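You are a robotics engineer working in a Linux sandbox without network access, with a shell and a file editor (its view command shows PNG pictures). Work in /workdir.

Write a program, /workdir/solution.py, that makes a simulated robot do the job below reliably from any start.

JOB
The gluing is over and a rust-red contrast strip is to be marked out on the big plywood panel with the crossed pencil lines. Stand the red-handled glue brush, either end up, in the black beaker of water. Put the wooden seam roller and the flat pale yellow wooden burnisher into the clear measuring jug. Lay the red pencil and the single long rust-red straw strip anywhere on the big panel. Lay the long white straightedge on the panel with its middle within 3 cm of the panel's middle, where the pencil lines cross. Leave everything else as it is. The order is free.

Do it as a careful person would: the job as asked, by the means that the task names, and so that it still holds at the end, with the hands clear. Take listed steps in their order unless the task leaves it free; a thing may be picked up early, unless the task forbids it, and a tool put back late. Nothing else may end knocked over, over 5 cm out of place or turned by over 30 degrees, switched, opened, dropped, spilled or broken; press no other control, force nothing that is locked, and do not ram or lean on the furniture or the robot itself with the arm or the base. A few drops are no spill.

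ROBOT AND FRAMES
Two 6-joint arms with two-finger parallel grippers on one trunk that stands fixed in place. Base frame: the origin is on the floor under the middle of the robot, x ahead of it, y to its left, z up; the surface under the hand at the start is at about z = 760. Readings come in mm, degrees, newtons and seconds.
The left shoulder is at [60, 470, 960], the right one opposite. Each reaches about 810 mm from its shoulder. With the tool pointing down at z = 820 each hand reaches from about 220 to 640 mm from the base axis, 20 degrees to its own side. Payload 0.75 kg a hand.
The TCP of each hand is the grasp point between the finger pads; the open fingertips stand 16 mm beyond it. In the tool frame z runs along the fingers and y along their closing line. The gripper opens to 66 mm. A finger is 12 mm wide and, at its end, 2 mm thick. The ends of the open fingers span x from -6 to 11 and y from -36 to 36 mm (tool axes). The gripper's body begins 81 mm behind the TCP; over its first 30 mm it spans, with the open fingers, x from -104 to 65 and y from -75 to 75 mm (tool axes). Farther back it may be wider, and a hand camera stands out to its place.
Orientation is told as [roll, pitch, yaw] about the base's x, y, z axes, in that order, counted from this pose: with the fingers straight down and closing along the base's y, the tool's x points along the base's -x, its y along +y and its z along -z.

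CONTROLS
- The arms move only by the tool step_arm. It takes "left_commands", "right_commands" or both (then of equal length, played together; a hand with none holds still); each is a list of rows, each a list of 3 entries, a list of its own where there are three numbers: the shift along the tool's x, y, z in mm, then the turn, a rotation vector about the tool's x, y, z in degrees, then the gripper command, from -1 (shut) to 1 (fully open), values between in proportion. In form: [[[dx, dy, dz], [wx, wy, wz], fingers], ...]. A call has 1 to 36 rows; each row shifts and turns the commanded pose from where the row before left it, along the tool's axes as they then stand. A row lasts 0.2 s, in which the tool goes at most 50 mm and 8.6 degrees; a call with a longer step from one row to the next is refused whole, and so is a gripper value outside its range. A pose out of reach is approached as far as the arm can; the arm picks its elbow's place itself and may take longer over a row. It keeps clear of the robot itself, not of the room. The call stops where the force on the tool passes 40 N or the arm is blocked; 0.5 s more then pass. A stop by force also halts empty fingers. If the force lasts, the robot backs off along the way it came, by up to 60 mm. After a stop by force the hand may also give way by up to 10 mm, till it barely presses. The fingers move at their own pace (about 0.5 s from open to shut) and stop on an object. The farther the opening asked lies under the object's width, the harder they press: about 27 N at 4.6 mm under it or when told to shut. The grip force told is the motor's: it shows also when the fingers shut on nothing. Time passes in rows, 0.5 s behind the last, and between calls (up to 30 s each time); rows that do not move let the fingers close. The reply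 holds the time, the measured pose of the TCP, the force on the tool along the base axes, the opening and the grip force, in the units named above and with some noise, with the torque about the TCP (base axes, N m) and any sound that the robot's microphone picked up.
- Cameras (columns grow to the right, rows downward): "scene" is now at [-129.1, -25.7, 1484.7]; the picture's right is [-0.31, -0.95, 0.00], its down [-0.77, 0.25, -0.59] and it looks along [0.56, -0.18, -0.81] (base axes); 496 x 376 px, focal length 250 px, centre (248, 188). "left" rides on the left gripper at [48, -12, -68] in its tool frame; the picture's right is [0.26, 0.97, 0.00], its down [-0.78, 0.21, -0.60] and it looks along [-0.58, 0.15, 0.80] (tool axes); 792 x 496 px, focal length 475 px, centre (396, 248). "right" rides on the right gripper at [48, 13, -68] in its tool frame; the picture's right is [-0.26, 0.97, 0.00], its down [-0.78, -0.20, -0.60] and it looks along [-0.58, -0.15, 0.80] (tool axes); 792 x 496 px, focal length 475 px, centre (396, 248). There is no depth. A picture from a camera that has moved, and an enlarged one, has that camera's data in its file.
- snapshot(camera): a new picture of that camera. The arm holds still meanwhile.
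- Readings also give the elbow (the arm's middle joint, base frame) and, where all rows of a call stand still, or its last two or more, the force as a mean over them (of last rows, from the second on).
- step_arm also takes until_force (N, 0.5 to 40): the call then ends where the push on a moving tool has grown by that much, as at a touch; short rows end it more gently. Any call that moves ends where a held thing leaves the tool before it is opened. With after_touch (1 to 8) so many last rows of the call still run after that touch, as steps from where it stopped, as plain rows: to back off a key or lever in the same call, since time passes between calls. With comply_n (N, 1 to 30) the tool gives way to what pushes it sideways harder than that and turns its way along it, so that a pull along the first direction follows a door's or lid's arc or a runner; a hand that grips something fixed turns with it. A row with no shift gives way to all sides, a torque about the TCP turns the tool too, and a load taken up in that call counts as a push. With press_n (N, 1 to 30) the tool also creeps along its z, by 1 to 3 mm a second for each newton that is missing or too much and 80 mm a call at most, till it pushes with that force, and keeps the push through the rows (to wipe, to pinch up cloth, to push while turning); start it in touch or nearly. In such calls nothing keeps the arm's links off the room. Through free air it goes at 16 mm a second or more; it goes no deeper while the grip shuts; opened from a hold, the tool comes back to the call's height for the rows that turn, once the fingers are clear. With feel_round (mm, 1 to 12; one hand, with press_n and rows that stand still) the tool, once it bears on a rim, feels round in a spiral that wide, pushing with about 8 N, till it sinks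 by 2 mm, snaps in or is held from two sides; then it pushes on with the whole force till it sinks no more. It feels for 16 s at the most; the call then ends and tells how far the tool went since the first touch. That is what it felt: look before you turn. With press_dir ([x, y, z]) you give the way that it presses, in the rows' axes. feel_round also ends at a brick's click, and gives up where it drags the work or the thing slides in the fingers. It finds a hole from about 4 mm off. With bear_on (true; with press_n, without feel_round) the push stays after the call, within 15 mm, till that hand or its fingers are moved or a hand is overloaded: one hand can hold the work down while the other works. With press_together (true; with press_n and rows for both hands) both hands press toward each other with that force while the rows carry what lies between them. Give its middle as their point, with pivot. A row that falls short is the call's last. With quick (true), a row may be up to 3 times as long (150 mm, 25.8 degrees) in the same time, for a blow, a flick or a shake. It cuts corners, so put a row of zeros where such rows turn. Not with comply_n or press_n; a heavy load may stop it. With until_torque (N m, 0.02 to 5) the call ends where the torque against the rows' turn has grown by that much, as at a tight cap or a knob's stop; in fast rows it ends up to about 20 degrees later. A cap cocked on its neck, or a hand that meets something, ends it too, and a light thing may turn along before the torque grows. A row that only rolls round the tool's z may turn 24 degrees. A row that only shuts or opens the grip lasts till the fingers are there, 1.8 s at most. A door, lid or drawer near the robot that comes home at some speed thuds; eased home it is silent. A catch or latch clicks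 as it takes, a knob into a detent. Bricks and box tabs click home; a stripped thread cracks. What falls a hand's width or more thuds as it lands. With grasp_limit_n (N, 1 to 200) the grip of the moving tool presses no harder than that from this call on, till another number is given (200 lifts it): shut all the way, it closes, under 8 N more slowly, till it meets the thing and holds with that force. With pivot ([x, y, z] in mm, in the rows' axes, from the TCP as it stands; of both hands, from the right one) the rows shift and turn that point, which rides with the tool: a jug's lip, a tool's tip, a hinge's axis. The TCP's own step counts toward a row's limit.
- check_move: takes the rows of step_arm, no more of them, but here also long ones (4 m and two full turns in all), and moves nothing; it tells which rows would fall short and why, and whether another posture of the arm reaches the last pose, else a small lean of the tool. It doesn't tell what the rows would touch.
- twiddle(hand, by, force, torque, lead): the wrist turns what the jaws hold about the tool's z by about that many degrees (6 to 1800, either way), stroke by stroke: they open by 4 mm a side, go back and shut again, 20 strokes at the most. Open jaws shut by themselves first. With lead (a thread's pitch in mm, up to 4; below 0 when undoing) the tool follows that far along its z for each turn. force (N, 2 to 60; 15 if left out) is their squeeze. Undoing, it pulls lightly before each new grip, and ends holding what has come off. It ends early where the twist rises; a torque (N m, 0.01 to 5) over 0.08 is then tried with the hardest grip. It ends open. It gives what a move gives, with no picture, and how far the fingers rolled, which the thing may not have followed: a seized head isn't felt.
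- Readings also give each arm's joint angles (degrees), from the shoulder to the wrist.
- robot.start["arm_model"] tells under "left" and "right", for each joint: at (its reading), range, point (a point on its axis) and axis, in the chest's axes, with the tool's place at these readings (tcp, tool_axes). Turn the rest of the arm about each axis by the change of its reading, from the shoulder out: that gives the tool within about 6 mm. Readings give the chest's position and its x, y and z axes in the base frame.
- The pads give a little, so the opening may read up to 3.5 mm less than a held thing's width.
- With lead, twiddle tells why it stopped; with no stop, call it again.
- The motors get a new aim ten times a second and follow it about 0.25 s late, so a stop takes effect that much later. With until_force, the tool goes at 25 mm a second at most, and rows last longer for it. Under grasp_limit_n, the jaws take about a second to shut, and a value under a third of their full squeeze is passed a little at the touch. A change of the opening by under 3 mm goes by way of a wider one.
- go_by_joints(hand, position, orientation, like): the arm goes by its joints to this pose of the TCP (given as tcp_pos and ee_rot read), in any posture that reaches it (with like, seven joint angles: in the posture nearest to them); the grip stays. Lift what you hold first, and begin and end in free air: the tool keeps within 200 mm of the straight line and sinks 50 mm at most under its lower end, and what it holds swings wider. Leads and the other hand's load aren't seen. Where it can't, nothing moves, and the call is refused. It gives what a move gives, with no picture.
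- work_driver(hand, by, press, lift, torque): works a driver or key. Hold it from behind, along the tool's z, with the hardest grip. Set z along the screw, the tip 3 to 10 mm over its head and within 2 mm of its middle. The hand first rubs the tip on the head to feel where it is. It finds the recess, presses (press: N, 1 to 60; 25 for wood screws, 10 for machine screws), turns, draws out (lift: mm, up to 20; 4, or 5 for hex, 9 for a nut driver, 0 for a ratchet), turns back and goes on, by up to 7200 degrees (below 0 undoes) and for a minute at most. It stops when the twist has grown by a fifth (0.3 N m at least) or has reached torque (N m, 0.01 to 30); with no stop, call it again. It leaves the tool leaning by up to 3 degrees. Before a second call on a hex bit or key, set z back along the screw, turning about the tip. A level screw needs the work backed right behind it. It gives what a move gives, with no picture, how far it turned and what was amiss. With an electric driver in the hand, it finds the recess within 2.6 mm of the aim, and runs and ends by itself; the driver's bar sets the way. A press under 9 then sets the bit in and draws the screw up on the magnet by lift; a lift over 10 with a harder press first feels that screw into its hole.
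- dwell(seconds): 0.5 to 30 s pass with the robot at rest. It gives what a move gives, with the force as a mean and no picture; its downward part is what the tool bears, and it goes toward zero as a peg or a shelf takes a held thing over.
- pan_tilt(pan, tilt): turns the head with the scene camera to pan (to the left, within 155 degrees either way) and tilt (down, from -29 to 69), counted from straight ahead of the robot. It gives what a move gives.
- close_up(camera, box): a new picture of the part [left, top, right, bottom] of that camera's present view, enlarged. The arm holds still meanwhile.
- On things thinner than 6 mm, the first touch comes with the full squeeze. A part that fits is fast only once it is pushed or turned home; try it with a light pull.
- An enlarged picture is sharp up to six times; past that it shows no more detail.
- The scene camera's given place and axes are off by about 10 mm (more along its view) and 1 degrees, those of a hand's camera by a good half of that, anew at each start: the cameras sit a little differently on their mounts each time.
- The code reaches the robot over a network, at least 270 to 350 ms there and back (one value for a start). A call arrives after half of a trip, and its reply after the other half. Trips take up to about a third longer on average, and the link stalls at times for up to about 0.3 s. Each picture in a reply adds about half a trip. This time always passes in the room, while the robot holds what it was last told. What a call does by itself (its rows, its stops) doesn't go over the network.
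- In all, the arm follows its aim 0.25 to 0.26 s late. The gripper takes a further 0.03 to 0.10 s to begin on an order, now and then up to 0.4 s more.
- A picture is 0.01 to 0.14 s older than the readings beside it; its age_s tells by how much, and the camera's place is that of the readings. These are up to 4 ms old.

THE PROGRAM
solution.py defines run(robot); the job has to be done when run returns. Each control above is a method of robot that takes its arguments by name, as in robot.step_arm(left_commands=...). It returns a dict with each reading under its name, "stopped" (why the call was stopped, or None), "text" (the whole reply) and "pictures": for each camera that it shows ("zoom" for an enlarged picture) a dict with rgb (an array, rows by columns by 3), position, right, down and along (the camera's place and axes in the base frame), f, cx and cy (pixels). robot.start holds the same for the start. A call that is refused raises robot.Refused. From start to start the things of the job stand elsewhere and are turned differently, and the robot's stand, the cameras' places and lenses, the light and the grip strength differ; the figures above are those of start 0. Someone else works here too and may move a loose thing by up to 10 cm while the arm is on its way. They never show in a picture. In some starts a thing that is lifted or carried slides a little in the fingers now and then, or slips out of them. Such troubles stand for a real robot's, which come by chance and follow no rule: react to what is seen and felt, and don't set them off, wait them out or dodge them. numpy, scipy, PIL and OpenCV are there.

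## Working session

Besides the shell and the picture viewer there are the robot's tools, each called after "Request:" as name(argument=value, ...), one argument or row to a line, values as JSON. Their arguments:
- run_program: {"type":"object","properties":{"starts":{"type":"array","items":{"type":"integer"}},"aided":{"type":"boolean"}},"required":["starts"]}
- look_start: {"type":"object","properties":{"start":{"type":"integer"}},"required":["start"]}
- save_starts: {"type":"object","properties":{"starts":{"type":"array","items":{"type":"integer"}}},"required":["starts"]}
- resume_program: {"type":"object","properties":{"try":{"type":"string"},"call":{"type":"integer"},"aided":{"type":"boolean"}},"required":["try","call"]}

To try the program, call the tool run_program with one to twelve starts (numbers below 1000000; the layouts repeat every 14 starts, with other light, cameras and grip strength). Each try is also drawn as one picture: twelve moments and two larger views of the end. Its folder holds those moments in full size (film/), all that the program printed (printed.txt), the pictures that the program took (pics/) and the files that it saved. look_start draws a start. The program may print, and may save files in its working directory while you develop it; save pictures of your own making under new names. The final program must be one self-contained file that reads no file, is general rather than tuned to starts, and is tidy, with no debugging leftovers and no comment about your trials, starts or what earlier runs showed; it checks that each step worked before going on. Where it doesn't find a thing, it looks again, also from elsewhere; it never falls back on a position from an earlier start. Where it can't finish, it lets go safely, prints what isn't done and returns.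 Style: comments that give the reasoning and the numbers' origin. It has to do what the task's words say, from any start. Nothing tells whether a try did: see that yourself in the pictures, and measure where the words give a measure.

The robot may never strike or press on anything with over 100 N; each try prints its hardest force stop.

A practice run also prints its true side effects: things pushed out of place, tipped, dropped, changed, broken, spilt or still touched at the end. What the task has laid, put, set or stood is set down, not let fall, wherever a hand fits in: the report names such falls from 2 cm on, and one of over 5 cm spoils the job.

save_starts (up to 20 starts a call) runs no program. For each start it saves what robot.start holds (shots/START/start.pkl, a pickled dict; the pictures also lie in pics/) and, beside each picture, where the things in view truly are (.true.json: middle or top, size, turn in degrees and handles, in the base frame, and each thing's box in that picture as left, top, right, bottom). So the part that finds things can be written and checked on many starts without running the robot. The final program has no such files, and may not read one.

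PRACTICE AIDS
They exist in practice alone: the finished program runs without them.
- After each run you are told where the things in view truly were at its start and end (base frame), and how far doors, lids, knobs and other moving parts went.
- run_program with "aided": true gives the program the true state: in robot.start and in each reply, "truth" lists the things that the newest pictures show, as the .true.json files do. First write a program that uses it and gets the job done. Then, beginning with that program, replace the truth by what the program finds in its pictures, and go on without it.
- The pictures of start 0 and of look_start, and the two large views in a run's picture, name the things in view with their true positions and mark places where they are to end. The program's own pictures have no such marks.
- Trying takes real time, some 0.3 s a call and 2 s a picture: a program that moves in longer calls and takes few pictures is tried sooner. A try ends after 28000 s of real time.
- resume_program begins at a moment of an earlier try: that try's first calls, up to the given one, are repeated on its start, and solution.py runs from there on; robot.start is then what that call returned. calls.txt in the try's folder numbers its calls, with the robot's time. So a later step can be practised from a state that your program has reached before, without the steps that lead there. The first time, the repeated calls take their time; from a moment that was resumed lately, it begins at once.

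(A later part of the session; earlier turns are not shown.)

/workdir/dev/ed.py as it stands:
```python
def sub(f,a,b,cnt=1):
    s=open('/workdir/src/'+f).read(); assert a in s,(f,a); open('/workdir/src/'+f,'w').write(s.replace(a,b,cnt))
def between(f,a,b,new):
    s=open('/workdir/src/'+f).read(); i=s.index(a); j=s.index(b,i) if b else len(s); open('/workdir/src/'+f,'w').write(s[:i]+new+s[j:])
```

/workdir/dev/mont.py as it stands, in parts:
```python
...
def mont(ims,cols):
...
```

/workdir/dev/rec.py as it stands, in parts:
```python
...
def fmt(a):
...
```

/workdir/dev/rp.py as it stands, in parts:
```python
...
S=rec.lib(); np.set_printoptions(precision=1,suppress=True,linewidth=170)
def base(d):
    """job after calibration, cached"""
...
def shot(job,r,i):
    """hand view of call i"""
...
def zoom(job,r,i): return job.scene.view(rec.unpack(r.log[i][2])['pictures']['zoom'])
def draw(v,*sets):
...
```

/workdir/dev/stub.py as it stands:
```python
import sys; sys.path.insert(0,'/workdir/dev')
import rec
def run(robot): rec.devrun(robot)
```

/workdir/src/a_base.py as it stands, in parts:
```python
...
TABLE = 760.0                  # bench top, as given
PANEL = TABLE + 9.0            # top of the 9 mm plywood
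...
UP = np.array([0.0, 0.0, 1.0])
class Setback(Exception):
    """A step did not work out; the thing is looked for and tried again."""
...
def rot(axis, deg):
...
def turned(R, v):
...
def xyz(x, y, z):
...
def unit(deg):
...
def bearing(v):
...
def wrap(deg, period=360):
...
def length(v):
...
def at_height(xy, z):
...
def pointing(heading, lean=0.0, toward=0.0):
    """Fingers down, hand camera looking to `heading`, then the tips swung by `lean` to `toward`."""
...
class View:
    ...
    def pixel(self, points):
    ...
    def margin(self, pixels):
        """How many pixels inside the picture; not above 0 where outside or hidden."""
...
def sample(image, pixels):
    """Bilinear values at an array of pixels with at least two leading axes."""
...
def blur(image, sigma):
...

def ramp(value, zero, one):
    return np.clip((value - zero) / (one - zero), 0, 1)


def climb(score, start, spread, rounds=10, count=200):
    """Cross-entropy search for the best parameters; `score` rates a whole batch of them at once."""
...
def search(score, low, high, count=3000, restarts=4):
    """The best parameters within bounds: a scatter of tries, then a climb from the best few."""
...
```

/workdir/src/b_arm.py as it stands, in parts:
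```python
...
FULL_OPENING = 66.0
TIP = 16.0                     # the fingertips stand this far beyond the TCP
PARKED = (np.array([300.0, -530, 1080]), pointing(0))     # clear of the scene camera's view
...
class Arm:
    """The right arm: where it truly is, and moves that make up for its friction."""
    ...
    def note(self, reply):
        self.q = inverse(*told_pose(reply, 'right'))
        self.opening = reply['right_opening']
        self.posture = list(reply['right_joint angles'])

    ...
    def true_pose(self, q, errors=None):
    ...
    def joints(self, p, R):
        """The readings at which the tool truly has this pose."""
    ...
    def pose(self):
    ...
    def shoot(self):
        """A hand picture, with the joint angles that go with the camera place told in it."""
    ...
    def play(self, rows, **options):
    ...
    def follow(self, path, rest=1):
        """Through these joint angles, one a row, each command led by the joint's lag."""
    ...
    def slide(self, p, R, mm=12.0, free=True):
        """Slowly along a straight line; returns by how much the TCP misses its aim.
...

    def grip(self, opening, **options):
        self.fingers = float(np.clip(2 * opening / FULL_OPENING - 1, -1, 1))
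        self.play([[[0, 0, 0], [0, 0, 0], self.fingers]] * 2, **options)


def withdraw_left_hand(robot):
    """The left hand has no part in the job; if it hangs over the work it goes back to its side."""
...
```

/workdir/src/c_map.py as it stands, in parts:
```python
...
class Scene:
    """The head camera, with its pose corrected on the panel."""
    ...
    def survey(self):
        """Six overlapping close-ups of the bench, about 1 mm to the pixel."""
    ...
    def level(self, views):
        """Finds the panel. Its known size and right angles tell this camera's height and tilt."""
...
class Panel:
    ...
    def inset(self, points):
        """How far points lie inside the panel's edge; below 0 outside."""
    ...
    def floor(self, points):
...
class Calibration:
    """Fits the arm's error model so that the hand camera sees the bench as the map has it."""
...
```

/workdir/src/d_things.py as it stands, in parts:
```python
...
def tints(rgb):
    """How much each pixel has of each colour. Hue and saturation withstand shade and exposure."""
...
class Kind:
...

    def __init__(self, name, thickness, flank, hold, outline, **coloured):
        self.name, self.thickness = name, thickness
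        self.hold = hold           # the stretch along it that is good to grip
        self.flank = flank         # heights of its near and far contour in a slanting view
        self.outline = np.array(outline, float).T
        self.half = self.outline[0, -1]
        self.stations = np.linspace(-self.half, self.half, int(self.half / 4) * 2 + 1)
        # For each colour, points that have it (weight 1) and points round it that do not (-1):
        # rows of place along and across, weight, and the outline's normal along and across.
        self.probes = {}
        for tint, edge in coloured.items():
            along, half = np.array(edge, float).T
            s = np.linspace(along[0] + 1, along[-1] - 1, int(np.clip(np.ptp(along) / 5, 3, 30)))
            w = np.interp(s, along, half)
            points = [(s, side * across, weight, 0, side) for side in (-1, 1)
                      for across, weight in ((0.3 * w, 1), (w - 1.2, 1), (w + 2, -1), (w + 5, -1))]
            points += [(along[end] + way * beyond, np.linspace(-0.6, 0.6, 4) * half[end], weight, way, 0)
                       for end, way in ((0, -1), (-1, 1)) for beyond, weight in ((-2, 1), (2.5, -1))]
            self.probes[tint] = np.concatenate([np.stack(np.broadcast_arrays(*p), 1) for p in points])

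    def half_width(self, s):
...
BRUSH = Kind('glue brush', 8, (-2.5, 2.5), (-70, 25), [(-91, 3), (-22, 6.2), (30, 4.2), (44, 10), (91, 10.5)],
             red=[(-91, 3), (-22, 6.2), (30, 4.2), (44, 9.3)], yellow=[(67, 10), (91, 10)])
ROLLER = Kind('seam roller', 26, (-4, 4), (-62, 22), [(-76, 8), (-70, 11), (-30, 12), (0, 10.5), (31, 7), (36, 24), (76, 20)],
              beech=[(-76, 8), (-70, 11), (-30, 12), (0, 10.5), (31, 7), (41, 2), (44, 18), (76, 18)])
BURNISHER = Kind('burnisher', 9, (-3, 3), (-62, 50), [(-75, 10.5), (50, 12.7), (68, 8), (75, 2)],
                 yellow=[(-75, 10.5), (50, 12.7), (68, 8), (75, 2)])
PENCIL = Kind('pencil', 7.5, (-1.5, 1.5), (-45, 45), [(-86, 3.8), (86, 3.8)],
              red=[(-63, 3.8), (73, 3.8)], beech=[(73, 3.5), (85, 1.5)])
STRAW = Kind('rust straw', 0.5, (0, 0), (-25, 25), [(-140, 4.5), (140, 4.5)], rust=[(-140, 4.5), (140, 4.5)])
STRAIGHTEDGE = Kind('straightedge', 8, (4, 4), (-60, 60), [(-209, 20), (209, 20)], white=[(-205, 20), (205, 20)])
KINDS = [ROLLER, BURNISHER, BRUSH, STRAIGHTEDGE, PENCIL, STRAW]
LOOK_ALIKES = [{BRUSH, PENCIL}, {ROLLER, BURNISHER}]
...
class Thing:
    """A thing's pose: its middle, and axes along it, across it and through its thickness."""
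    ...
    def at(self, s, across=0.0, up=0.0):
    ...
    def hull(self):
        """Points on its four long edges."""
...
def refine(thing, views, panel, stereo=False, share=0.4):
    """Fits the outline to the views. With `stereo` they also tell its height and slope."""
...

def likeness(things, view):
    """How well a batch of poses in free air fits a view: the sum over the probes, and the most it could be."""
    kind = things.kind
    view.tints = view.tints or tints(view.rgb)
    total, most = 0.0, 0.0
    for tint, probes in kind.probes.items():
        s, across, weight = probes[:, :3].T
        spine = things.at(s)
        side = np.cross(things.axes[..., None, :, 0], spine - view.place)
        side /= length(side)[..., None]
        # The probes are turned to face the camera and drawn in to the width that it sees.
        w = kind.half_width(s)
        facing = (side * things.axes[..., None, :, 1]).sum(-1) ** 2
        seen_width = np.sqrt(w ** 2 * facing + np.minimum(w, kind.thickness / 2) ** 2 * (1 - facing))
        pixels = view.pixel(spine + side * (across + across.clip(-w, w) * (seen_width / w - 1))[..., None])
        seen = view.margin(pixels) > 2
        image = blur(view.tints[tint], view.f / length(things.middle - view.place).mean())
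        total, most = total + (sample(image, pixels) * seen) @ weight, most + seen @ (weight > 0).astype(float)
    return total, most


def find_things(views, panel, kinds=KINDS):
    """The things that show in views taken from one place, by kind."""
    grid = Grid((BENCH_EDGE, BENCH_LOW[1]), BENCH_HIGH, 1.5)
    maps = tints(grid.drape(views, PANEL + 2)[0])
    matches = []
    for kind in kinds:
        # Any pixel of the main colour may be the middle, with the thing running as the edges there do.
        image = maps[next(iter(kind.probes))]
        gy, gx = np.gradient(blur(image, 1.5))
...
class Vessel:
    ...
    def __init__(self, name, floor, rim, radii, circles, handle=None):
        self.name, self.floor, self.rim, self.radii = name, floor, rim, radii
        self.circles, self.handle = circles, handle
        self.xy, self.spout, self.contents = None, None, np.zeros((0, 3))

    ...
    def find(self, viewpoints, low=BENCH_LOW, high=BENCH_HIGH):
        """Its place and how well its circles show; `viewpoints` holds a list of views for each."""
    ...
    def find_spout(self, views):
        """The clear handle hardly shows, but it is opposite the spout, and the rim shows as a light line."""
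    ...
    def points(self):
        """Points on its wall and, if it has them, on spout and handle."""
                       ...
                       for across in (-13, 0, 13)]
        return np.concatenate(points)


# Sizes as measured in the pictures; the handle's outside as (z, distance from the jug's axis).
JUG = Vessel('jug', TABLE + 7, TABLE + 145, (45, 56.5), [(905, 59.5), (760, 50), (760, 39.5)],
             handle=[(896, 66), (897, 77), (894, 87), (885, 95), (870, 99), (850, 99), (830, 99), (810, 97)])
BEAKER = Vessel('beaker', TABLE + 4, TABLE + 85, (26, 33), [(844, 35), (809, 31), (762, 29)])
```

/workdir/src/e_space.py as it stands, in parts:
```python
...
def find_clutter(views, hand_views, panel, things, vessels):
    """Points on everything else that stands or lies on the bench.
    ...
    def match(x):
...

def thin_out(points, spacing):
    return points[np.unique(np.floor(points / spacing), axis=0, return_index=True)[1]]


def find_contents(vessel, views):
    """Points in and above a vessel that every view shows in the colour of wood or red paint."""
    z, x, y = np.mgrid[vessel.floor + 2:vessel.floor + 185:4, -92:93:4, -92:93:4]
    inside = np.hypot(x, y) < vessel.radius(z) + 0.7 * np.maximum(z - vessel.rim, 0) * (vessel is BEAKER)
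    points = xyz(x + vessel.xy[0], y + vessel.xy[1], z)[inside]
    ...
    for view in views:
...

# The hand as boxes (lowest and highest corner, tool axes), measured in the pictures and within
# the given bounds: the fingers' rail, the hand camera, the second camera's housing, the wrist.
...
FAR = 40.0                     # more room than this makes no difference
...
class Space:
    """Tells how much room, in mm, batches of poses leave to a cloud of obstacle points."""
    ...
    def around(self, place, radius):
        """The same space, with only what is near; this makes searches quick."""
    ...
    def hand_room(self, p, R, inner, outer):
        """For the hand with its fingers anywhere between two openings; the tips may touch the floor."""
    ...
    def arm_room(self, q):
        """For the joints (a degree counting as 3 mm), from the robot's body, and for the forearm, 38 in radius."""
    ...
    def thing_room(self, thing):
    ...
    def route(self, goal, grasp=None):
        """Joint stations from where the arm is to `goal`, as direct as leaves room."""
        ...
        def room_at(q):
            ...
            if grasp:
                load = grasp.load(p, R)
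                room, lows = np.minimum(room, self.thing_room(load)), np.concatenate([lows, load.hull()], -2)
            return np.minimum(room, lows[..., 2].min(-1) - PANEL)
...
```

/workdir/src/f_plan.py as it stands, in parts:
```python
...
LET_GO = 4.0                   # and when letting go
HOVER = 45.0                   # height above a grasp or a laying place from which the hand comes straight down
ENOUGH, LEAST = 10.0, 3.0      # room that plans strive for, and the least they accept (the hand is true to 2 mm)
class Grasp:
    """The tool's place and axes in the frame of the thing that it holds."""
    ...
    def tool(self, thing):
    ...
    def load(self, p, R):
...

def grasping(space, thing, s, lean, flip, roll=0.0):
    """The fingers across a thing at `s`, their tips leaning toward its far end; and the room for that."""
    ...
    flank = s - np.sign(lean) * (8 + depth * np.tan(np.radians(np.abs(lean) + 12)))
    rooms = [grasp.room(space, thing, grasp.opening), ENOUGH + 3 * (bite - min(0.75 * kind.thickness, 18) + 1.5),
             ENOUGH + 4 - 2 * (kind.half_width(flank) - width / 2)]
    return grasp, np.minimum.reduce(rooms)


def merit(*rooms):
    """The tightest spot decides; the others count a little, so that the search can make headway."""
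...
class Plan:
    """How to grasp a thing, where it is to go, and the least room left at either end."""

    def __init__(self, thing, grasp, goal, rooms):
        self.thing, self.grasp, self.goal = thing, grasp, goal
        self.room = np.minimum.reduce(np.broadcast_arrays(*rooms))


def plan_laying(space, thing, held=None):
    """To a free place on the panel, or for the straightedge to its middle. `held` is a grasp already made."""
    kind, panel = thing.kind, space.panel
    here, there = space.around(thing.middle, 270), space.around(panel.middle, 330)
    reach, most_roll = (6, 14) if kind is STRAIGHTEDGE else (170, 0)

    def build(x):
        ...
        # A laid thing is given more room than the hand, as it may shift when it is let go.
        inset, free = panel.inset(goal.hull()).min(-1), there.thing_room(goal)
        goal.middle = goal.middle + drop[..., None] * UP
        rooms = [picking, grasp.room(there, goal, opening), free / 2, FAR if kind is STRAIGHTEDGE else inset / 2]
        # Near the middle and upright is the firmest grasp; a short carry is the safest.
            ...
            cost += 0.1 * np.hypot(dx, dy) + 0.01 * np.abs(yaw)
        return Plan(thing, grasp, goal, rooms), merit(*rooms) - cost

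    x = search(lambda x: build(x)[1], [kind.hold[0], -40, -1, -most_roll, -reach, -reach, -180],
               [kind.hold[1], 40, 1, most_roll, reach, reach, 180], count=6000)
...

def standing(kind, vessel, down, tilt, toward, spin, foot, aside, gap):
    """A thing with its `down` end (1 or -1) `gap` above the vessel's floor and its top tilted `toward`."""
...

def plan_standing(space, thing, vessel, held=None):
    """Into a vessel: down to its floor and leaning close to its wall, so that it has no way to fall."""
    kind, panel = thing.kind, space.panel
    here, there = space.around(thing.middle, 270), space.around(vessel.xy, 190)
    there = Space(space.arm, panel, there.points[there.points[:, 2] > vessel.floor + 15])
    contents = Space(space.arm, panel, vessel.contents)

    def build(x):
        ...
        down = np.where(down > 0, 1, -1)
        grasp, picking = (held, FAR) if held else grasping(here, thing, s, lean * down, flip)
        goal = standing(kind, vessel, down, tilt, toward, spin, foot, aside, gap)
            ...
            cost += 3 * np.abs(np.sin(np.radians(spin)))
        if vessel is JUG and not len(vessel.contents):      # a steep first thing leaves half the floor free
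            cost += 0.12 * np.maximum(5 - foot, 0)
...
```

```bash
cd /workdir; cp dev/stub.py solution.py; cd dev; python - <<'E'
from ed import *
f='d_things.py'
between(f,"def likeness(","def find_things","")
sub(f,"def __init__(self, name, thickness, flank, hold, outline, **coloured):","def __init__(self, name, thickness, flank, hold, outline, droop=0.0, **coloured):")
sub(f,"        self.flank = flank ","        self.droop = droop         # how far its ends hang when it is carried\n        self.flank = flank ")
sub(f,"[(-140, 4.5), (140, 4.5)], rust=","[(-140, 4.5), (140, 4.5)], 35, rust=")
sub(f,"self.xy, self.spout, self.contents = None, None, np.zeros((0, 3))","self.xy, self.spout, self.contents = None, None, {}")
sub(f,'''        return np.concatenate(points)


# Sizes''','''        return np.concatenate(points)

    def content_points(self):
        return np.concatenate([np.zeros((0, 3))] + [thin_out(thing.hull(), 5) for thing in self.contents.values()])


# Sizes''')
open('/workdir/src/'+f,'a').write('''

class Likeness:
    """Rates batches of poses of a thing off the bench, held or standing, against some views."""

    def __init__(self, kind, views, place):
        self.kind, self.parts = kind, []
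        for view in views:
            view.tints = view.tints or tints(view.rgb)
            self.parts += [(view, probes, blur(view.tints[tint], view.f / length(place - view.place)))
                           for tint, probes in kind.probes.items()]
        self.most = sum((probes[:, 2] > 0).sum() for _, probes, _ in self.parts)

    def __call__(self, things):
        total = 0.0
        for view, probes, image in self.parts:
            s, across, weight = probes[:, :3].T
            spine = things.at(s)
            side = np.cross(things.axes[..., 0], things.middle - view.place)
            side /= length(side)[..., None]
            # The probes are turned to face the camera and drawn in to the width that it sees.
            w, facing = self.kind.half_width(s), (side * things.axes[..., 1]).sum(-1, keepdims=True) ** 2
            seen = np.sqrt(w ** 2 * facing + np.minimum(w, self.kind.thickness / 2) ** 2 * (1 - facing))
            pixels = view.pixel(spine + side[:, None] * (across + across.clip(-w, w) * (seen / w - 1))[..., None])
            total = total + (sample(image, pixels) * (view.margin(pixels) > 2)) @ weight
        return total / self.most


def standing(kind, vessel, down, tilt, toward, spin, foot, aside, gap):
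    """A thing with its `down` end (1 or -1) `gap` above the vessel's floor and its top tilted `toward`."""
    # Without spin, the face that lay upward, and the hand with it, looks away from the tilt.
    axes = rot('z', toward) @ rot('y', tilt) @ rot('z', spin + 90 * (down + 1)) @ rot('y', 90 * down)
    lowest = Thing(kind, np.zeros(3), axes).hull()[..., 2].min(-1)
    middle = turned(rot('z', toward), xyz(foot, aside, 0)) - (kind.half * down)[..., None] * axes[..., 0]
    return Thing(kind, at_height(vessel.xy + middle[..., :2], vessel.floor + gap - lowest), axes)


def find_standing(kind, vessel, views):
    """The pose, leaning on the vessel's wall, in which the thing fits the views best."""
    likeness = Likeness(kind, views, at_height(vessel.xy, vessel.rim))
    low, high = vessel.radii

    def build(x):
        down, foot_way, foot_out, top_way, top_out, spin, gap = x.T
        foot = np.sqrt(foot_out)[..., None] * (low - 3) * unit(foot_way)
        run = top_out[..., None] * unit(top_way) - foot
        toward, tilt = bearing(run), np.degrees(np.arctan2(length(run), vessel.rim - vessel.floor))
        return standing(kind, vessel, np.where(down > 0, 1, -1), tilt, toward, spin,
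                        (foot * unit(toward)).sum(-1), (foot * unit(toward + 90)).sum(-1), gap)

    x = search(lambda x: likeness(build(x)), [-1, -200, 0, -200, 0.5 * high, -100, 0],
               [1, 200, 1, 200, high + 10, 100, 12], count=10000, restarts=6)
    thing = build(x)
    thing.score = likeness(build(x[None]))[0]
    return thing
''')
f='e_space.py'
between(f,"def find_contents","# The hand as boxes","")
between(f,"def thin_out","# The hand as boxes","")
sub('a_base.py',"\n\n\n\ndef ramp(",'''\n\n\ndef thin_out(points, spacing):
    return points[np.unique(np.floor(points / spacing), axis=0, return_index=True)[1]]


def ramp(''')
sub(f,'''                load = grasp.load(p, R)
''','''                load = grasp.load(p - grasp.kind.droop * UP, R)
''')
f='f_plan.py'
between(f,"def standing(","def plan_standing","")
sub(f,'''def grasping(space''','''def find_grasp(grasp, p, R, views):
    """The grasp as the views show it now: between the flat pads a thing can slide and swing."""
    before = grasp.load(p, R)
    likeness = Likeness(grasp.kind, views, p)
    pads = p + R @ [2.5, 0, TIP - 4]

    def build(x):
        along, up, aside, swing = x.T
        swung = R @ rot('y', swing) @ R.T
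        return Thing(grasp.kind, pads + turned(swung, before.middle - pads + turned(before.axes, xyz(along, aside, up))),
                     swung @ before.axes)

    def score(x):
        # A change has to earn its place: one of the sizes here costs 2 % of a perfect match.
        return likeness(build(x)) - 0.02 * np.sqrt(1 + ((x / [8, 4, 2, 6]) ** 2).sum(-1))

    tops = np.array([climb(score, np.zeros(4), [4, 2, 1, 3]), search(score, [-40, -8, -2, -80], [40, 8, 2, 80])])
    best = tops[np.argmax(score(tops))]
    now = build(best)
    note('held', best, likeness(build(np.array([best, 0 * best]))))
    return Grasp(grasp.kind, (p - now.middle) @ now.axes, now.axes.T @ R, grasp.width)


def grasping(space''')
sub(f,'''    def __init__(self, thing, grasp, goal, rooms):
        self.thing, self.grasp, self.goal = thing, grasp, goal
''','''    def __init__(self, thing, grasp, goal, rooms, vessel=None):
        self.thing, self.grasp, self.goal, self.vessel = thing, grasp, goal, vessel
''')
sub(f,'''def plan_laying(space, thing, held=None):
    """To a free place on the panel, or for the straightedge to its middle. `held` is a grasp already made."""
    kind, panel = thing.kind, space.panel
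    here, there = space.around(thing.middle, 270), space.around(panel.middle, 330)
''','''def plan_laying(space, thing, taken, held=None, then=None):
    """To a place on the panel clear of the points `taken`, or for the straightedge to its middle.

    `held` is a grasp already made; `then` is one that has to be possible afterwards.
    """
    kind, panel = thing.kind, space.panel
    here, there = space.around(thing.middle, 270), space.around(panel.middle, 330)
    ground = Space(space.arm, panel, np.concatenate([there.points[there.points[:, 2] < PANEL + 70], taken]))
''')
sub(f,"panel.inset(goal.hull()).min(-1), there.thing_room(goal)","panel.inset(goal.hull()).min(-1), ground.thing_room(goal)")
between(f,"        rooms = [picking, grasp.room(there, goal, opening), free / 2","        return Plan(thing, grasp, goal, rooms), merit",'''        rooms = [picking, grasp.room(there, goal, opening), 0.7 * free, FAR if kind is STRAIGHTEDGE else 0.7 * inset]
        if then:
            rooms.append(then.room(there, goal, then.opening))
        # Near the middle and upright is the firmest grasp; a short carry is the safest.
        cost = 0.05 * np.abs(s) + (0.12 if kind is STRAW else 0.03) * np.abs(lean) + 0.1 * np.abs(roll) + 0.1 * drop
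        cost += 0.004 * np.abs(yaw) + 0.003 * length(goal.middle - thing.middle) + 0.02 * (FAR - free)
        if kind is STRAIGHTEDGE:       # turned, it would sweep over the bench and cut the room for the straw
            cost += 0.1 * np.hypot(dx, dy) + 0.1 * np.abs(yaw)
''')
sub(f,'''def plan_standing(space, thing, vessel, held=None):
    """Into a vessel: down to its floor and leaning close to its wall, so that it has no way to fall."""
    kind, panel = thing.kind, space.panel
    here, there = space.around(thing.middle, 270), space.around(vessel.xy, 190)
''','''def plan_standing(space, thing, vessel, held=None, anywhere=False):
    """Into a vessel: down to its floor and leaning close to its wall, so that it has no way to fall.

    With `anywhere`, the grasp need not be possible where the thing lies now.
    """
    kind, panel = thing.kind, space.panel
    here, there = space.around(thing.middle, 270), space.around(vessel.xy, 190)
''')
sub(f,"contents = Space(space.arm, panel, vessel.contents)","contents = Space(space.arm, panel, vessel.content_points())")
sub(f,"grasping(here, thing, s, lean * down, flip)","grasping(here, thing, s, lean * down, flip, anywhere=anywhere)")
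sub(f,"def grasping(space, thing, s, lean, flip, roll=0.0):","def grasping(space, thing, s, lean, flip, roll=0.0, anywhere=False):")
sub(f,'''    rooms = [grasp.room(space, thing, grasp.opening), ENOUGH + 3 * (bite - min(0.75 * kind.thickness, 18) + 1.5),
             ENOUGH + 4 - 2 * (kind.half_width(flank) - width / 2)]
    return grasp, np.minimum.reduce(rooms)
''','''    room = np.minimum(ENOUGH + 3 * (bite - min(0.75 * kind.thickness, 18) + 2.5),
                      ENOUGH + 4 - 2 * (kind.half_width(flank) - width / 2))
    return grasp, room if anywhere else np.minimum(room, grasp.room(space, thing, grasp.opening))
''')
sub(f,"        return Plan(thing, grasp, goal, rooms), merit(*rooms) - cost\n\n    r = vessel","        cost += 1.5 * (grasp.axes[..., 0, 0] * down > 0)      # the hand camera should see the lower end\n        return Plan(thing, grasp, goal, rooms, vessel), merit(*rooms) - cost\n\n    r = vessel")
sub(f,"not len(vessel.contents)","not vessel.contents")
open('/workdir/src/'+f,'a').write('''

def plan_view(space, target):
    """A tool pose from which the hand camera sees the target past the fingers, as steeply as it can."""
    arm = space.arm

    def build(x):
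        heading, lean, toward, sideways = x.T
        R = pointing(heading, lean, toward)
        ray = turned(R @ arm.mount[1], xyz(sideways, -0.3, 1))       # in the picture's upper, free part
        ray /= length(ray)[..., None]
        p = target - 290 * ray - R @ arm.mount[0]
        room = np.minimum(space.hand_room(p, R, 0, FULL_OPENING) - 20, space.arm_room(arm.joints(p, R)))
        return (p, R), np.minimum(room, 15) - 10 * ray[..., 2] - np.abs(sideways)

    return build(search(lambda x: build(x)[1], [-180, 0, -180, -0.4], [180, 45, 180, 0.4], 1500, 2))[0]
''')
E
cat > /workdir/src/g_job.py <<'E'

# ---------------------------------------------------------------- the job

VESSEL_FOR = {ROLLER: JUG, BURNISHER: JUG, BRUSH: BEAKER}
# First the panel is cleared; the pencil goes before the straw, on which it may lie.
ORDER = [ROLLER, BURNISHER, BRUSH, STRAIGHTEDGE, PENCIL, STRAW]
GOOD = 6.0                     # a plan with this much room is taken without weighing the others
MOST_PICKS = 7                 # for each thing


class Job:
    def __init__(self, robot):
        self.arm = arm = Arm(robot)
        withdraw_left_hand(robot)
        arm.swing(arm.joints(*PARKED))
        self.scene = Scene(robot)
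        views = self.scene.survey()
        self.panel = self.scene.level(views)
        calibration = Calibration(arm, [self.scene.view(view.picture) for view in views])
        calibration.run()
        arm.swing(arm.joints(*PARKED))
        self.hand_views = [arm.view(shot) for shot in calibration.shots]
        self.things, self.clutter = {}, np.zeros((0, 3))       # what lies on the bench, as last seen
        self.held = None           # the grasp on what is in the hand
        self.above = None          # the free pose from which the hand has gone down among things
        self.picks = dict.fromkeys(KINDS, 0)

    # ------------------------------------------------------------ looking

    def space(self, without=None):
        # The straw is too flat to be in the fingers' way.
        points = [thin_out(thing.hull(), 5) for kind, thing in self.things.items() if kind not in (without, STRAW)]
        points += [part for vessel in (JUG, BEAKER) for part in (vessel.points(), vessel.content_points())]
        return Space(self.arm, self.panel, np.concatenate(points + [self.clutter]))

    def look(self):
        """Finds everything afresh; for what the head camera misses, the hand goes looking."""
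        if JUG.xy is not None:
            self.travel(*PARKED)
        views = self.scene.survey()
        loose = [kind for kind in ORDER if kind not in JUG.contents and kind not in BEAKER.contents]
        self.things = find_things(views, self.panel, loose)
        note('things', [[k, t.score] for k, t in self.things.items()])
        for vessel in (JUG, BEAKER):
            self.locate(vessel, views)
        self.clutter = find_clutter(views, self.hand_views, self.panel, self.things.values(), (JUG, BEAKER))
        missing = [kind for kind in loose if kind not in self.things and self.picks[kind] < MOST_PICKS]
        for kind in missing:
            if not (kind in VESSEL_FOR and self.look_into(VESSEL_FOR[kind], kind)):
                self.look_for(kind, views)
        if missing:
            self.clutter = find_clutter(views, self.hand_views, self.panel, self.things.values(), (JUG, BEAKER))

    def locate(self, vessel, views):
        xy, score = vessel.find([views])
        note('vessel', vessel, xy, score)
        before, vessel.xy = vessel.xy, xy
        for thing in vessel.contents.values():
            thing.middle[:2] += xy - before
        if vessel is JUG and (before is None or length(xy - before) > 10):
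            vessel.spout = vessel.find_spout(views + self.hand_views)

    def look_from(self, p, R):
        self.arm.grip(FULL_OPENING)
        self.travel(p, R)
        return self.arm.view(self.arm.shoot())

    def look_for(self, kind, views):
        for p, *orientation in Calibration.POSES:
            view = self.look_from(np.array(p, float), pointing(*orientation))
            found = find_things([view], self.panel, [kind] + [other for pair in LOOK_ALIKES if kind in pair
                                                              for other in pair - {kind}])
            note('look for', kind, kind in found)
            if kind in found:
                self.things[kind] = refine(found[kind], views + [view], self.panel)
                return
        self.picks[kind] += 3      # so that the search is not made for ever

    def look_into(self, vessel, kind):
        """Whether the thing stands in the vessel, as seen from above and from the head."""
        middle = at_height(vessel.xy, vessel.rim - 20)
        views = [self.look_from(*plan_view(self.space(), middle))]
        self.travel(*PARKED)
        views.append(self.scene.look(middle, 170))
        thing = find_standing(kind, vessel, views)
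        note('standing', kind, thing.score, thing.middle - at_height(vessel.xy, 0))
        if thing.score > 0.2:
            vessel.contents[kind] = thing
        return kind in vessel.contents

    def is_done(self, kind):
        if kind in VESSEL_FOR:
            return kind in VESSEL_FOR[kind].contents
        thing = self.things.get(kind)
        if kind is STRAIGHTEDGE:       # 30 mm are allowed, and its middle is known to about 5
            return thing is not None and length(thing.middle[:2] - self.panel.middle) < 20
        return thing is not None and self.panel.inset(thing.hull()).min() > -5

    # ------------------------------------------------------------ choosing

    def plan_laying(self, thing, **grasps):
        """Clear of the straw, and of the places that longer things will need."""
        space, taken = self.space(thing.kind), [np.zeros((0, 3))]
        if thing.kind in (PENCIL, STRAW) and not self.is_done(STRAIGHTEDGE) and STRAIGHTEDGE in self.things:
            later = Thing(STRAIGHTEDGE, at_height(self.panel.middle, PANEL), self.things[STRAIGHTEDGE].axes)
            taken.append(later.hull())
        if thing.kind is not STRAW and STRAW in self.things:
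            straw = self.things[STRAW]
            if thing.kind is PENCIL and not self.is_done(STRAW):
                straw = plan_laying(space, straw, np.concatenate(taken)).goal
            taken.append(straw.hull())
        return plan_laying(space, thing, np.concatenate(taken), **grasps)

    def plan(self, thing):
        vessel = VESSEL_FOR.get(thing.kind)
        if vessel is None:
            return self.plan_laying(thing)
        space = self.space(thing.kind)
        direct = plan_standing(space, thing, vessel)
        note('direct', thing.kind, direct.room, direct.x)
        if direct.room >= GOOD or self.picks[thing.kind] > MOST_PICKS - 2:
            return direct
        # It may lie badly for the grasp that would suit the vessel; then it is first laid down anew.
        best = plan_standing(space, thing, vessel, anywhere=True)
        turning = self.plan_laying(thing, then=best.grasp)
        note('ideal', best.room, best.x, 'turning', turning.room)
        turning.room = min(turning.room, best.room - 2)
        return turning if turning.room > direct.room else direct

    def choose(self):
        """The next thing to do, or None."""
        plans = []
        for kind in ORDER:
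            if kind in self.things and not self.is_done(kind) and self.picks[kind] < MOST_PICKS:
                plans.append(self.plan(self.things[kind]))
                note('plan', kind, plans[-1].room, plans[-1].x)
                if plans[-1].room >= GOOD:
                    break
        return max((plan for plan in plans if plan.room >= LEAST), key=lambda plan: plan.room, default=None)

    # ------------------------------------------------------------ moving things

    def travel(self, p, R):
        self.rise()
        space = self.space(self.held and self.held.kind)
        self.arm.swing(*space.route(self.arm.joints(p, R), self.held))

    def hover(self, p, R, height):
        """To that height above a pose. The last of the way is downward, which takes up the joints' play."""
        self.travel(p + (height + 12) * UP, R)
        self.above = (p + (height + 6) * UP, R)
        note('hover', self.arm.slide(p + height * UP, R))

    def descend(self, p, R, *heights):
        for height in heights:
            miss = self.arm.slide(p + height * UP, R)
            note('miss', height, miss)
            if miss[2] > 9:        # more than friction explains
                raise Setback('something is in the way')

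    def rise(self):
        """Back up from among the things, the way the hand came."""
        above, self.above = self.above, None
        if above:
            self.arm.slide(*above, free=False)

    def touch_down(self, p, R):
        """Down in steps of 1.5 mm, till the push on the tool has grown by 3 N."""
        arm = self.arm
        before, z = arm.push, arm.pose[0][2]
        for step in range(1, 10):
            arm.follow([arm.joints(at_height(p[:2], z - 1.5 * step), R)], rest=2)
            note('touch', arm.pose[0][2] - p[2], arm.push - before)
            if arm.push > before + 3 and arm.pose[0][2] < p[2] + 4:
                return

    def pick(self, plan):
        arm, grasp, thing, kind = self.arm, plan.grasp, plan.thing, plan.thing.kind
        p, R = grasp.tool(thing)
        arm.grip(grasp.opening)
        self.hover(p, R, HOVER - 10)
        # It may have been moved since the last look; and from here the hand sees it more exactly.
        seen = refine(thing, [arm.view(arm.shoot())], self.panel, share=0.1)
        along, across, _ = (grasp.tool(seen)[0] - p) @ thing.axes
        note('seen', kind, seen.score, along, across, wrap(seen.yaw - thing.yaw))
        if seen.score < 0.3 or abs(across) > 7 or abs(along) > 15 or abs(wrap(seen.yaw - thing.yaw)) > 8:
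            raise Setback('the %s is no longer where it was' % kind.name)
        p = p + across * thing.axes[:, 1]
        self.picks[kind] += 1
        self.descend(p, R, 14, 6)
        if kind is STRAW:
            self.touch_down(p, R)
        else:
            note('miss', 0, arm.slide(p, R, free=False))
        # The straw folds into a ridge between the tips; a hard pinch would kink it.
        arm.grip(0, grasp_limit_n=5 if kind is STRAW else 200)
        note('grip', arm.opening, grasp.width)
        if not self.fits(kind, grasp.width):
            arm.grip(grasp.opening)
            raise Setback('the fingers did not close on the %s' % kind.name)
        self.held = grasp
        self.above = (p + (HOVER + kind.droop) * UP, R)
        self.rise()
        self.check_grip()

    def fits(self, kind, width):
        """Whether the opening tells of such a thing; the pads give by up to 3.5 mm, and things taper."""
        if kind is STRAW:          # folded it is about 1.5 thick
            return 0.6 < self.arm.opening < width + 2
        return 0.5 * width - 1 < self.arm.opening < width + 5

    def check_grip(self):
        """Raises if the thing is gone. Else notes how it is held now, and tells if that has changed."""
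        arm, before = self.arm, self.held
        if arm.opening < 0.6:
            self.held = None
            raise Setback('the %s slipped out' % before.kind.name)
        if before.kind not in VESSEL_FOR:
            return False
        p, R = arm.pose
        now = find_grasp(before, p, R, [arm.view(arm.shoot())])
        slid = length(now.load(p, R).hull() - before.load(p, R).hull()).max()
        note('slid', slid, arm.opening)
        if slid > 6:
            self.held = now
        return slid > 6

    def let_go(self):
        self.arm.grip(self.held.width + 2 * LET_GO)
        self.held = None

    def lay(self, plan):
        arm, kind = self.arm, plan.thing.kind
        p, R = plan.grasp.tool(plan.goal)
        self.hover(p, R, HOVER + kind.droop - 10)
        self.check_grip()
        self.descend(p, R, 20, 8)
        note('miss', 0, arm.slide(p - UP, R, free=False))
        self.let_go()
        self.things[kind] = plan.goal
        self.rise()

    def stand(self, plan):
        arm, kind, vessel = self.arm, plan.thing.kind, plan.vessel
        p, R = plan.grasp.tool(plan.goal)
        top = vessel.content_points()[:, 2].max(initial=vessel.rim)
        rise = top + 15 - plan.goal.hull()[:, 2].min()
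        self.hover(p, R, rise)
        xy, score = vessel.find([[self.scene.look(at_height(vessel.xy, TABLE + 40), 170)]], vessel.xy - 50, vessel.xy + 50)
        note('vessel', vessel, xy - vessel.xy, score)
        for height in (rise - 40, 0.4 * rise, 12):
            if self.check_grip():
                raise Setback('the %s slid in the fingers' % kind.name)
            self.descend(p, R, height)
        note('miss', 0, arm.slide(p, R, free=False))
        self.let_go()
        del self.things[kind]
        # First back along the fingers, so that they do not lift it again.
        self.above = (p - 35 * R[:, 2] + 60 * UP, R)
        arm.slide(p - 35 * R[:, 2], R, mm=8, free=False)
        if not self.look_into(vessel, kind):
            raise Setback('the %s is not to be seen in the %s' % (kind.name, vessel.name))

    def put(self, plan):
        """Takes the thing in the hand to its goal; after a slide or a setback by a new plan."""
        thing, vessel = plan.thing, plan.vessel
        for attempt in range(4):
            try:
                if self.held is not plan.grasp or attempt:
                    if vessel and attempt < 3:
                        plan = plan_standing(self.space(thing.kind), thing, vessel, self.held)
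                    if not vessel or attempt == 3 or plan.room < LEAST:
                        plan = self.plan_laying(thing, held=self.held)
                    note('replan', plan.room, plan.x)
                return self.stand(plan) if plan.vessel else self.lay(plan)
            except Setback as setback:
                if not self.held:
                    raise
                note('SETBACK', setback)
                self.arm.dwell()
                self.check_grip()


def note(*a):
    pass


def run(robot):
    job = Job(robot)
    for _ in range(30):
        try:
            job.look()
            plan = job.choose()
            if plan is None:
                break
            job.pick(plan)
            job.put(plan)
        except Setback as setback:
            note('SETBACK', setback)
            job.held = job.held if job.arm.opening > 0.6 else None
    print('not done:', [kind.name for kind in ORDER if not job.is_done(kind)])
E
python - <<'E'
from ed import *
f='b_arm.py'
sub(f,'''        self.posture =''','''        self.push = reply.get('right_mean force', reply['right_ft_force'])[2]      # upward, friction included
        self.posture =''')
sub(f,'''    def grip(self''','''    def dwell(self):
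        self.note(self.robot.dwell(seconds=0.5))

    def grip(self''')
E
cat > q9.py <<'E'
from rp import *
import time
S.note=lambda *a: print(*[rec.fmt(v) for v in a])
job,r=base('../runs/010_start49')
views=[zoom(job,r,i) for i in range(34,40)]
F=S.find_things(views,job.panel)
for V in (S.JUG,S.BEAKER): V.xy=V.find([views])[0]
sp=S.Space(job.arm,job.panel,np.zeros((0,3))); job.arm.caution=0
ims=[]
for k,a,calls in ((S.BURNISHER,(-61,17*1,-1),(50,54,60)),(S.BRUSH,(-61,0.,-1),(86,91,97))):
    g=S.grasping(sp,F[k],*map(np.float64,a))[0]
    for i in calls:
        v=shot(job,r,i); p,R=job.arm.true_pose(v.q); t=time.time(); g2=S.find_grasp(g,p,R,[v]); print(time.time()-t,S.length(g2.load(p,R).hull()-g.load(p,R).hull()).max())
        ims.append(draw(v,g.load(p,R).hull(),g2.load(p,R).hull()))
for k,V,a,b in ((S.BURNISHER,S.JUG,66,68),(S.BRUSH,S.BEAKER,103,105),(S.ROLLER,S.JUG,66,68)):
    vs=[shot(job,r,a),zoom(job,r,b)]; t=time.time(); T=S.find_standing(k,V,vs); print(k.name,T.score,T.middle-S.at_height(V.xy,0),time.time()-t)
    ims.append(draw(vs[1],T.hull()))
for i,V in ((55,S.JUG),(61,S.JUG),(92,S.BEAKER)):
    xy,sc=V.find([[zoom(job,r,i)]],V.xy-50,V.xy+50); print(i,xy-V.xy,sc)
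cv2.imwrite('../view/a.png',cv2.resize(mont(ims,3),None,fx=.7,fy=.7,interpolation=cv2.INTER_AREA))
E
python q9.py
```

```text
held [-11.8 -1.2 -0.39 47] [0.62 0.24]
0.33610987663269043 106.70573401623088
held [0.49 -3.5 -1.6 46] [0.68 0.13]
0.304363489151001 109.91879060330524
held [5.7 -3.2 -1.9 46] [0.69 0.13]
0.3305537700653076 112.27297856526891
held [6.2 -0.85 -0.65 2.4] [0.11 0.07]
0.3651752471923828 9.720482284184902
held [4.9 0.50 0.25 0.45] [0.03 0.02]
0.4389359951019287 5.0069987623516985
held [4.3 0.39 0.24 0.31] [0.04 0.02]
0.44835686683654785 4.325682519354575
burnisher 0.4190138402351139 [ 27.3   4.2 847.1] 1.2560632228851318
glue brush 0.3269316862773601 [ 17.2  32.6 850.9] 1.3485033512115479
seam roller 0.27796170984163127 [ 22.3   1.8 853.9] 1.163717269897461
55 [-0.9 -0.3] 0.46018457
61 [-31.6 -22.7] 0.1483676
92 [ 0.1 -0.1] 0.41123828
```

View /workdir/view/a.png

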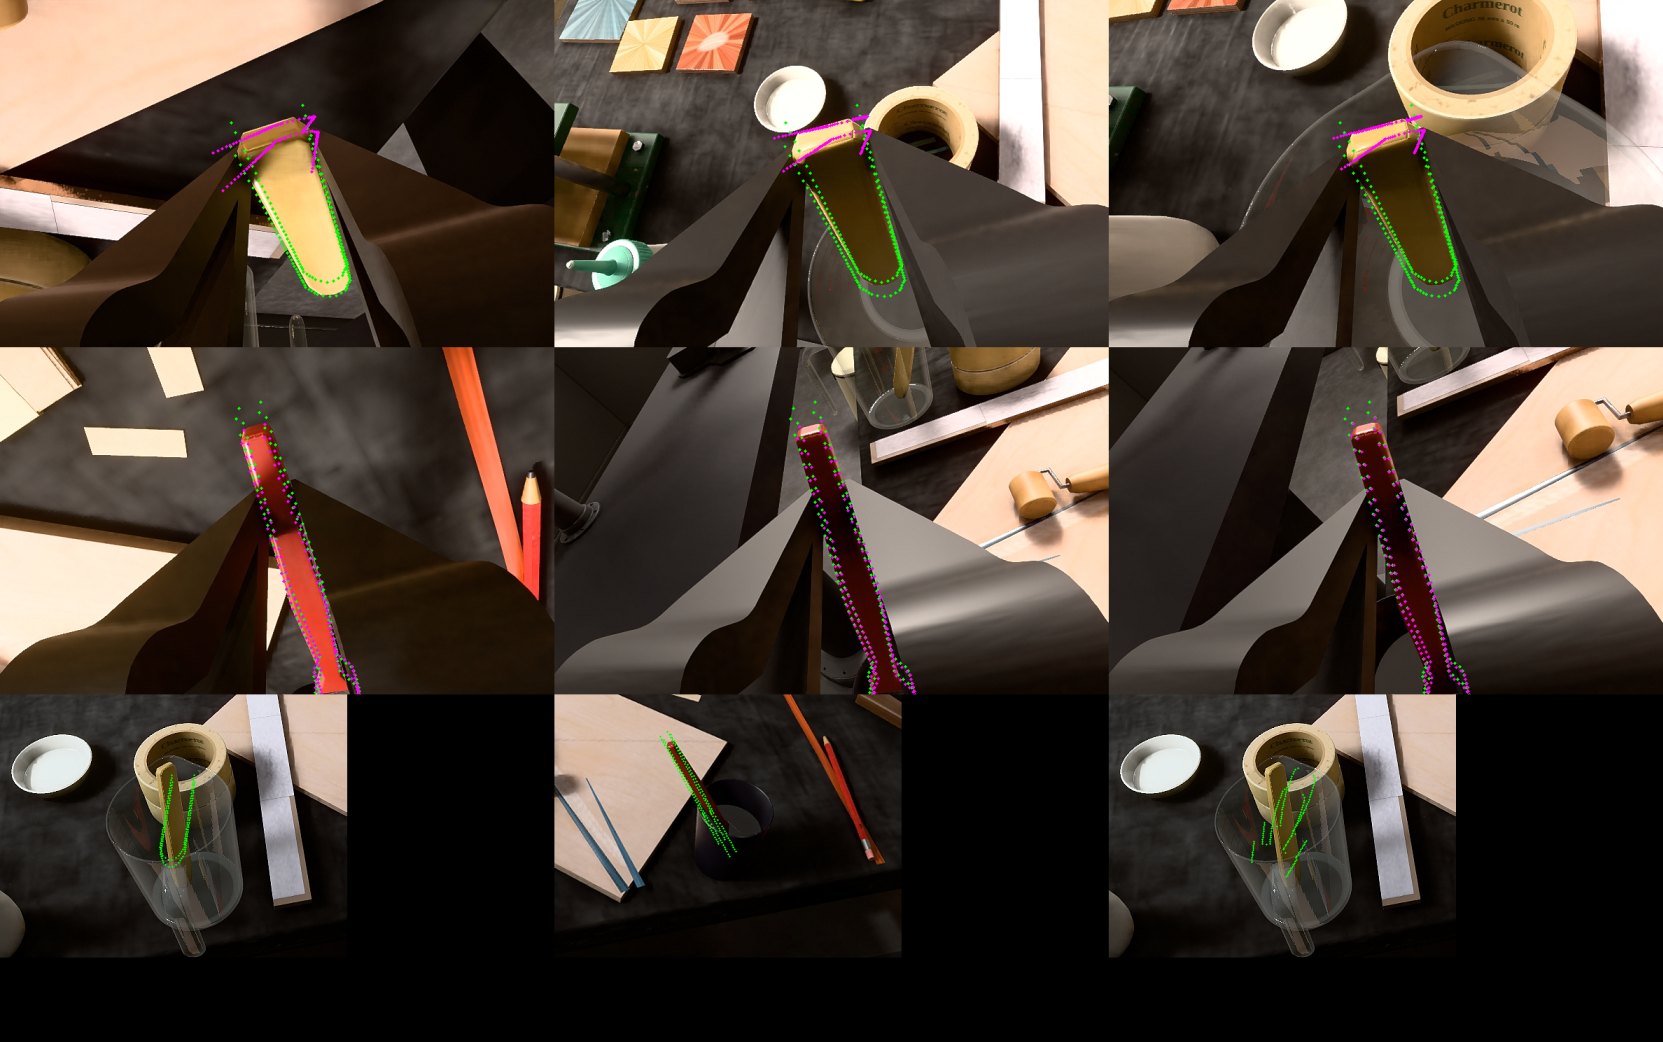

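```bash
cd /workdir/dev; cat > q10.py <<'E'
from rp import *
job,r=base('../runs/010_start49'); ims=[]
for v in [shot(job,r,i) for i in (50,54,91,66)]+[zoom(job,r,68),zoom(job,r,105)]:
    R,G,B=S.blur(v.rgb,0.8).transpose(2,0,1)
    wood=S.ramp((G-B)/(R+25),0.14,0.22)*S.ramp((G-B)/np.maximum(R-B,1),0.33,0.43)
    red=S.ramp((R-G)/(R+12),0.4,0.55)
    o=np.dstack([np.zeros_like(R),wood,red])*255
    if v.clear is not None: o[...,0]=(1-v.clear)*150
    ims.append(cv2.resize(o.astype(np.uint8),(600,380)))
cv2.imwrite('../view/a.png',mont(ims,3))
E
python q10.py
```

```text
(no output)
```

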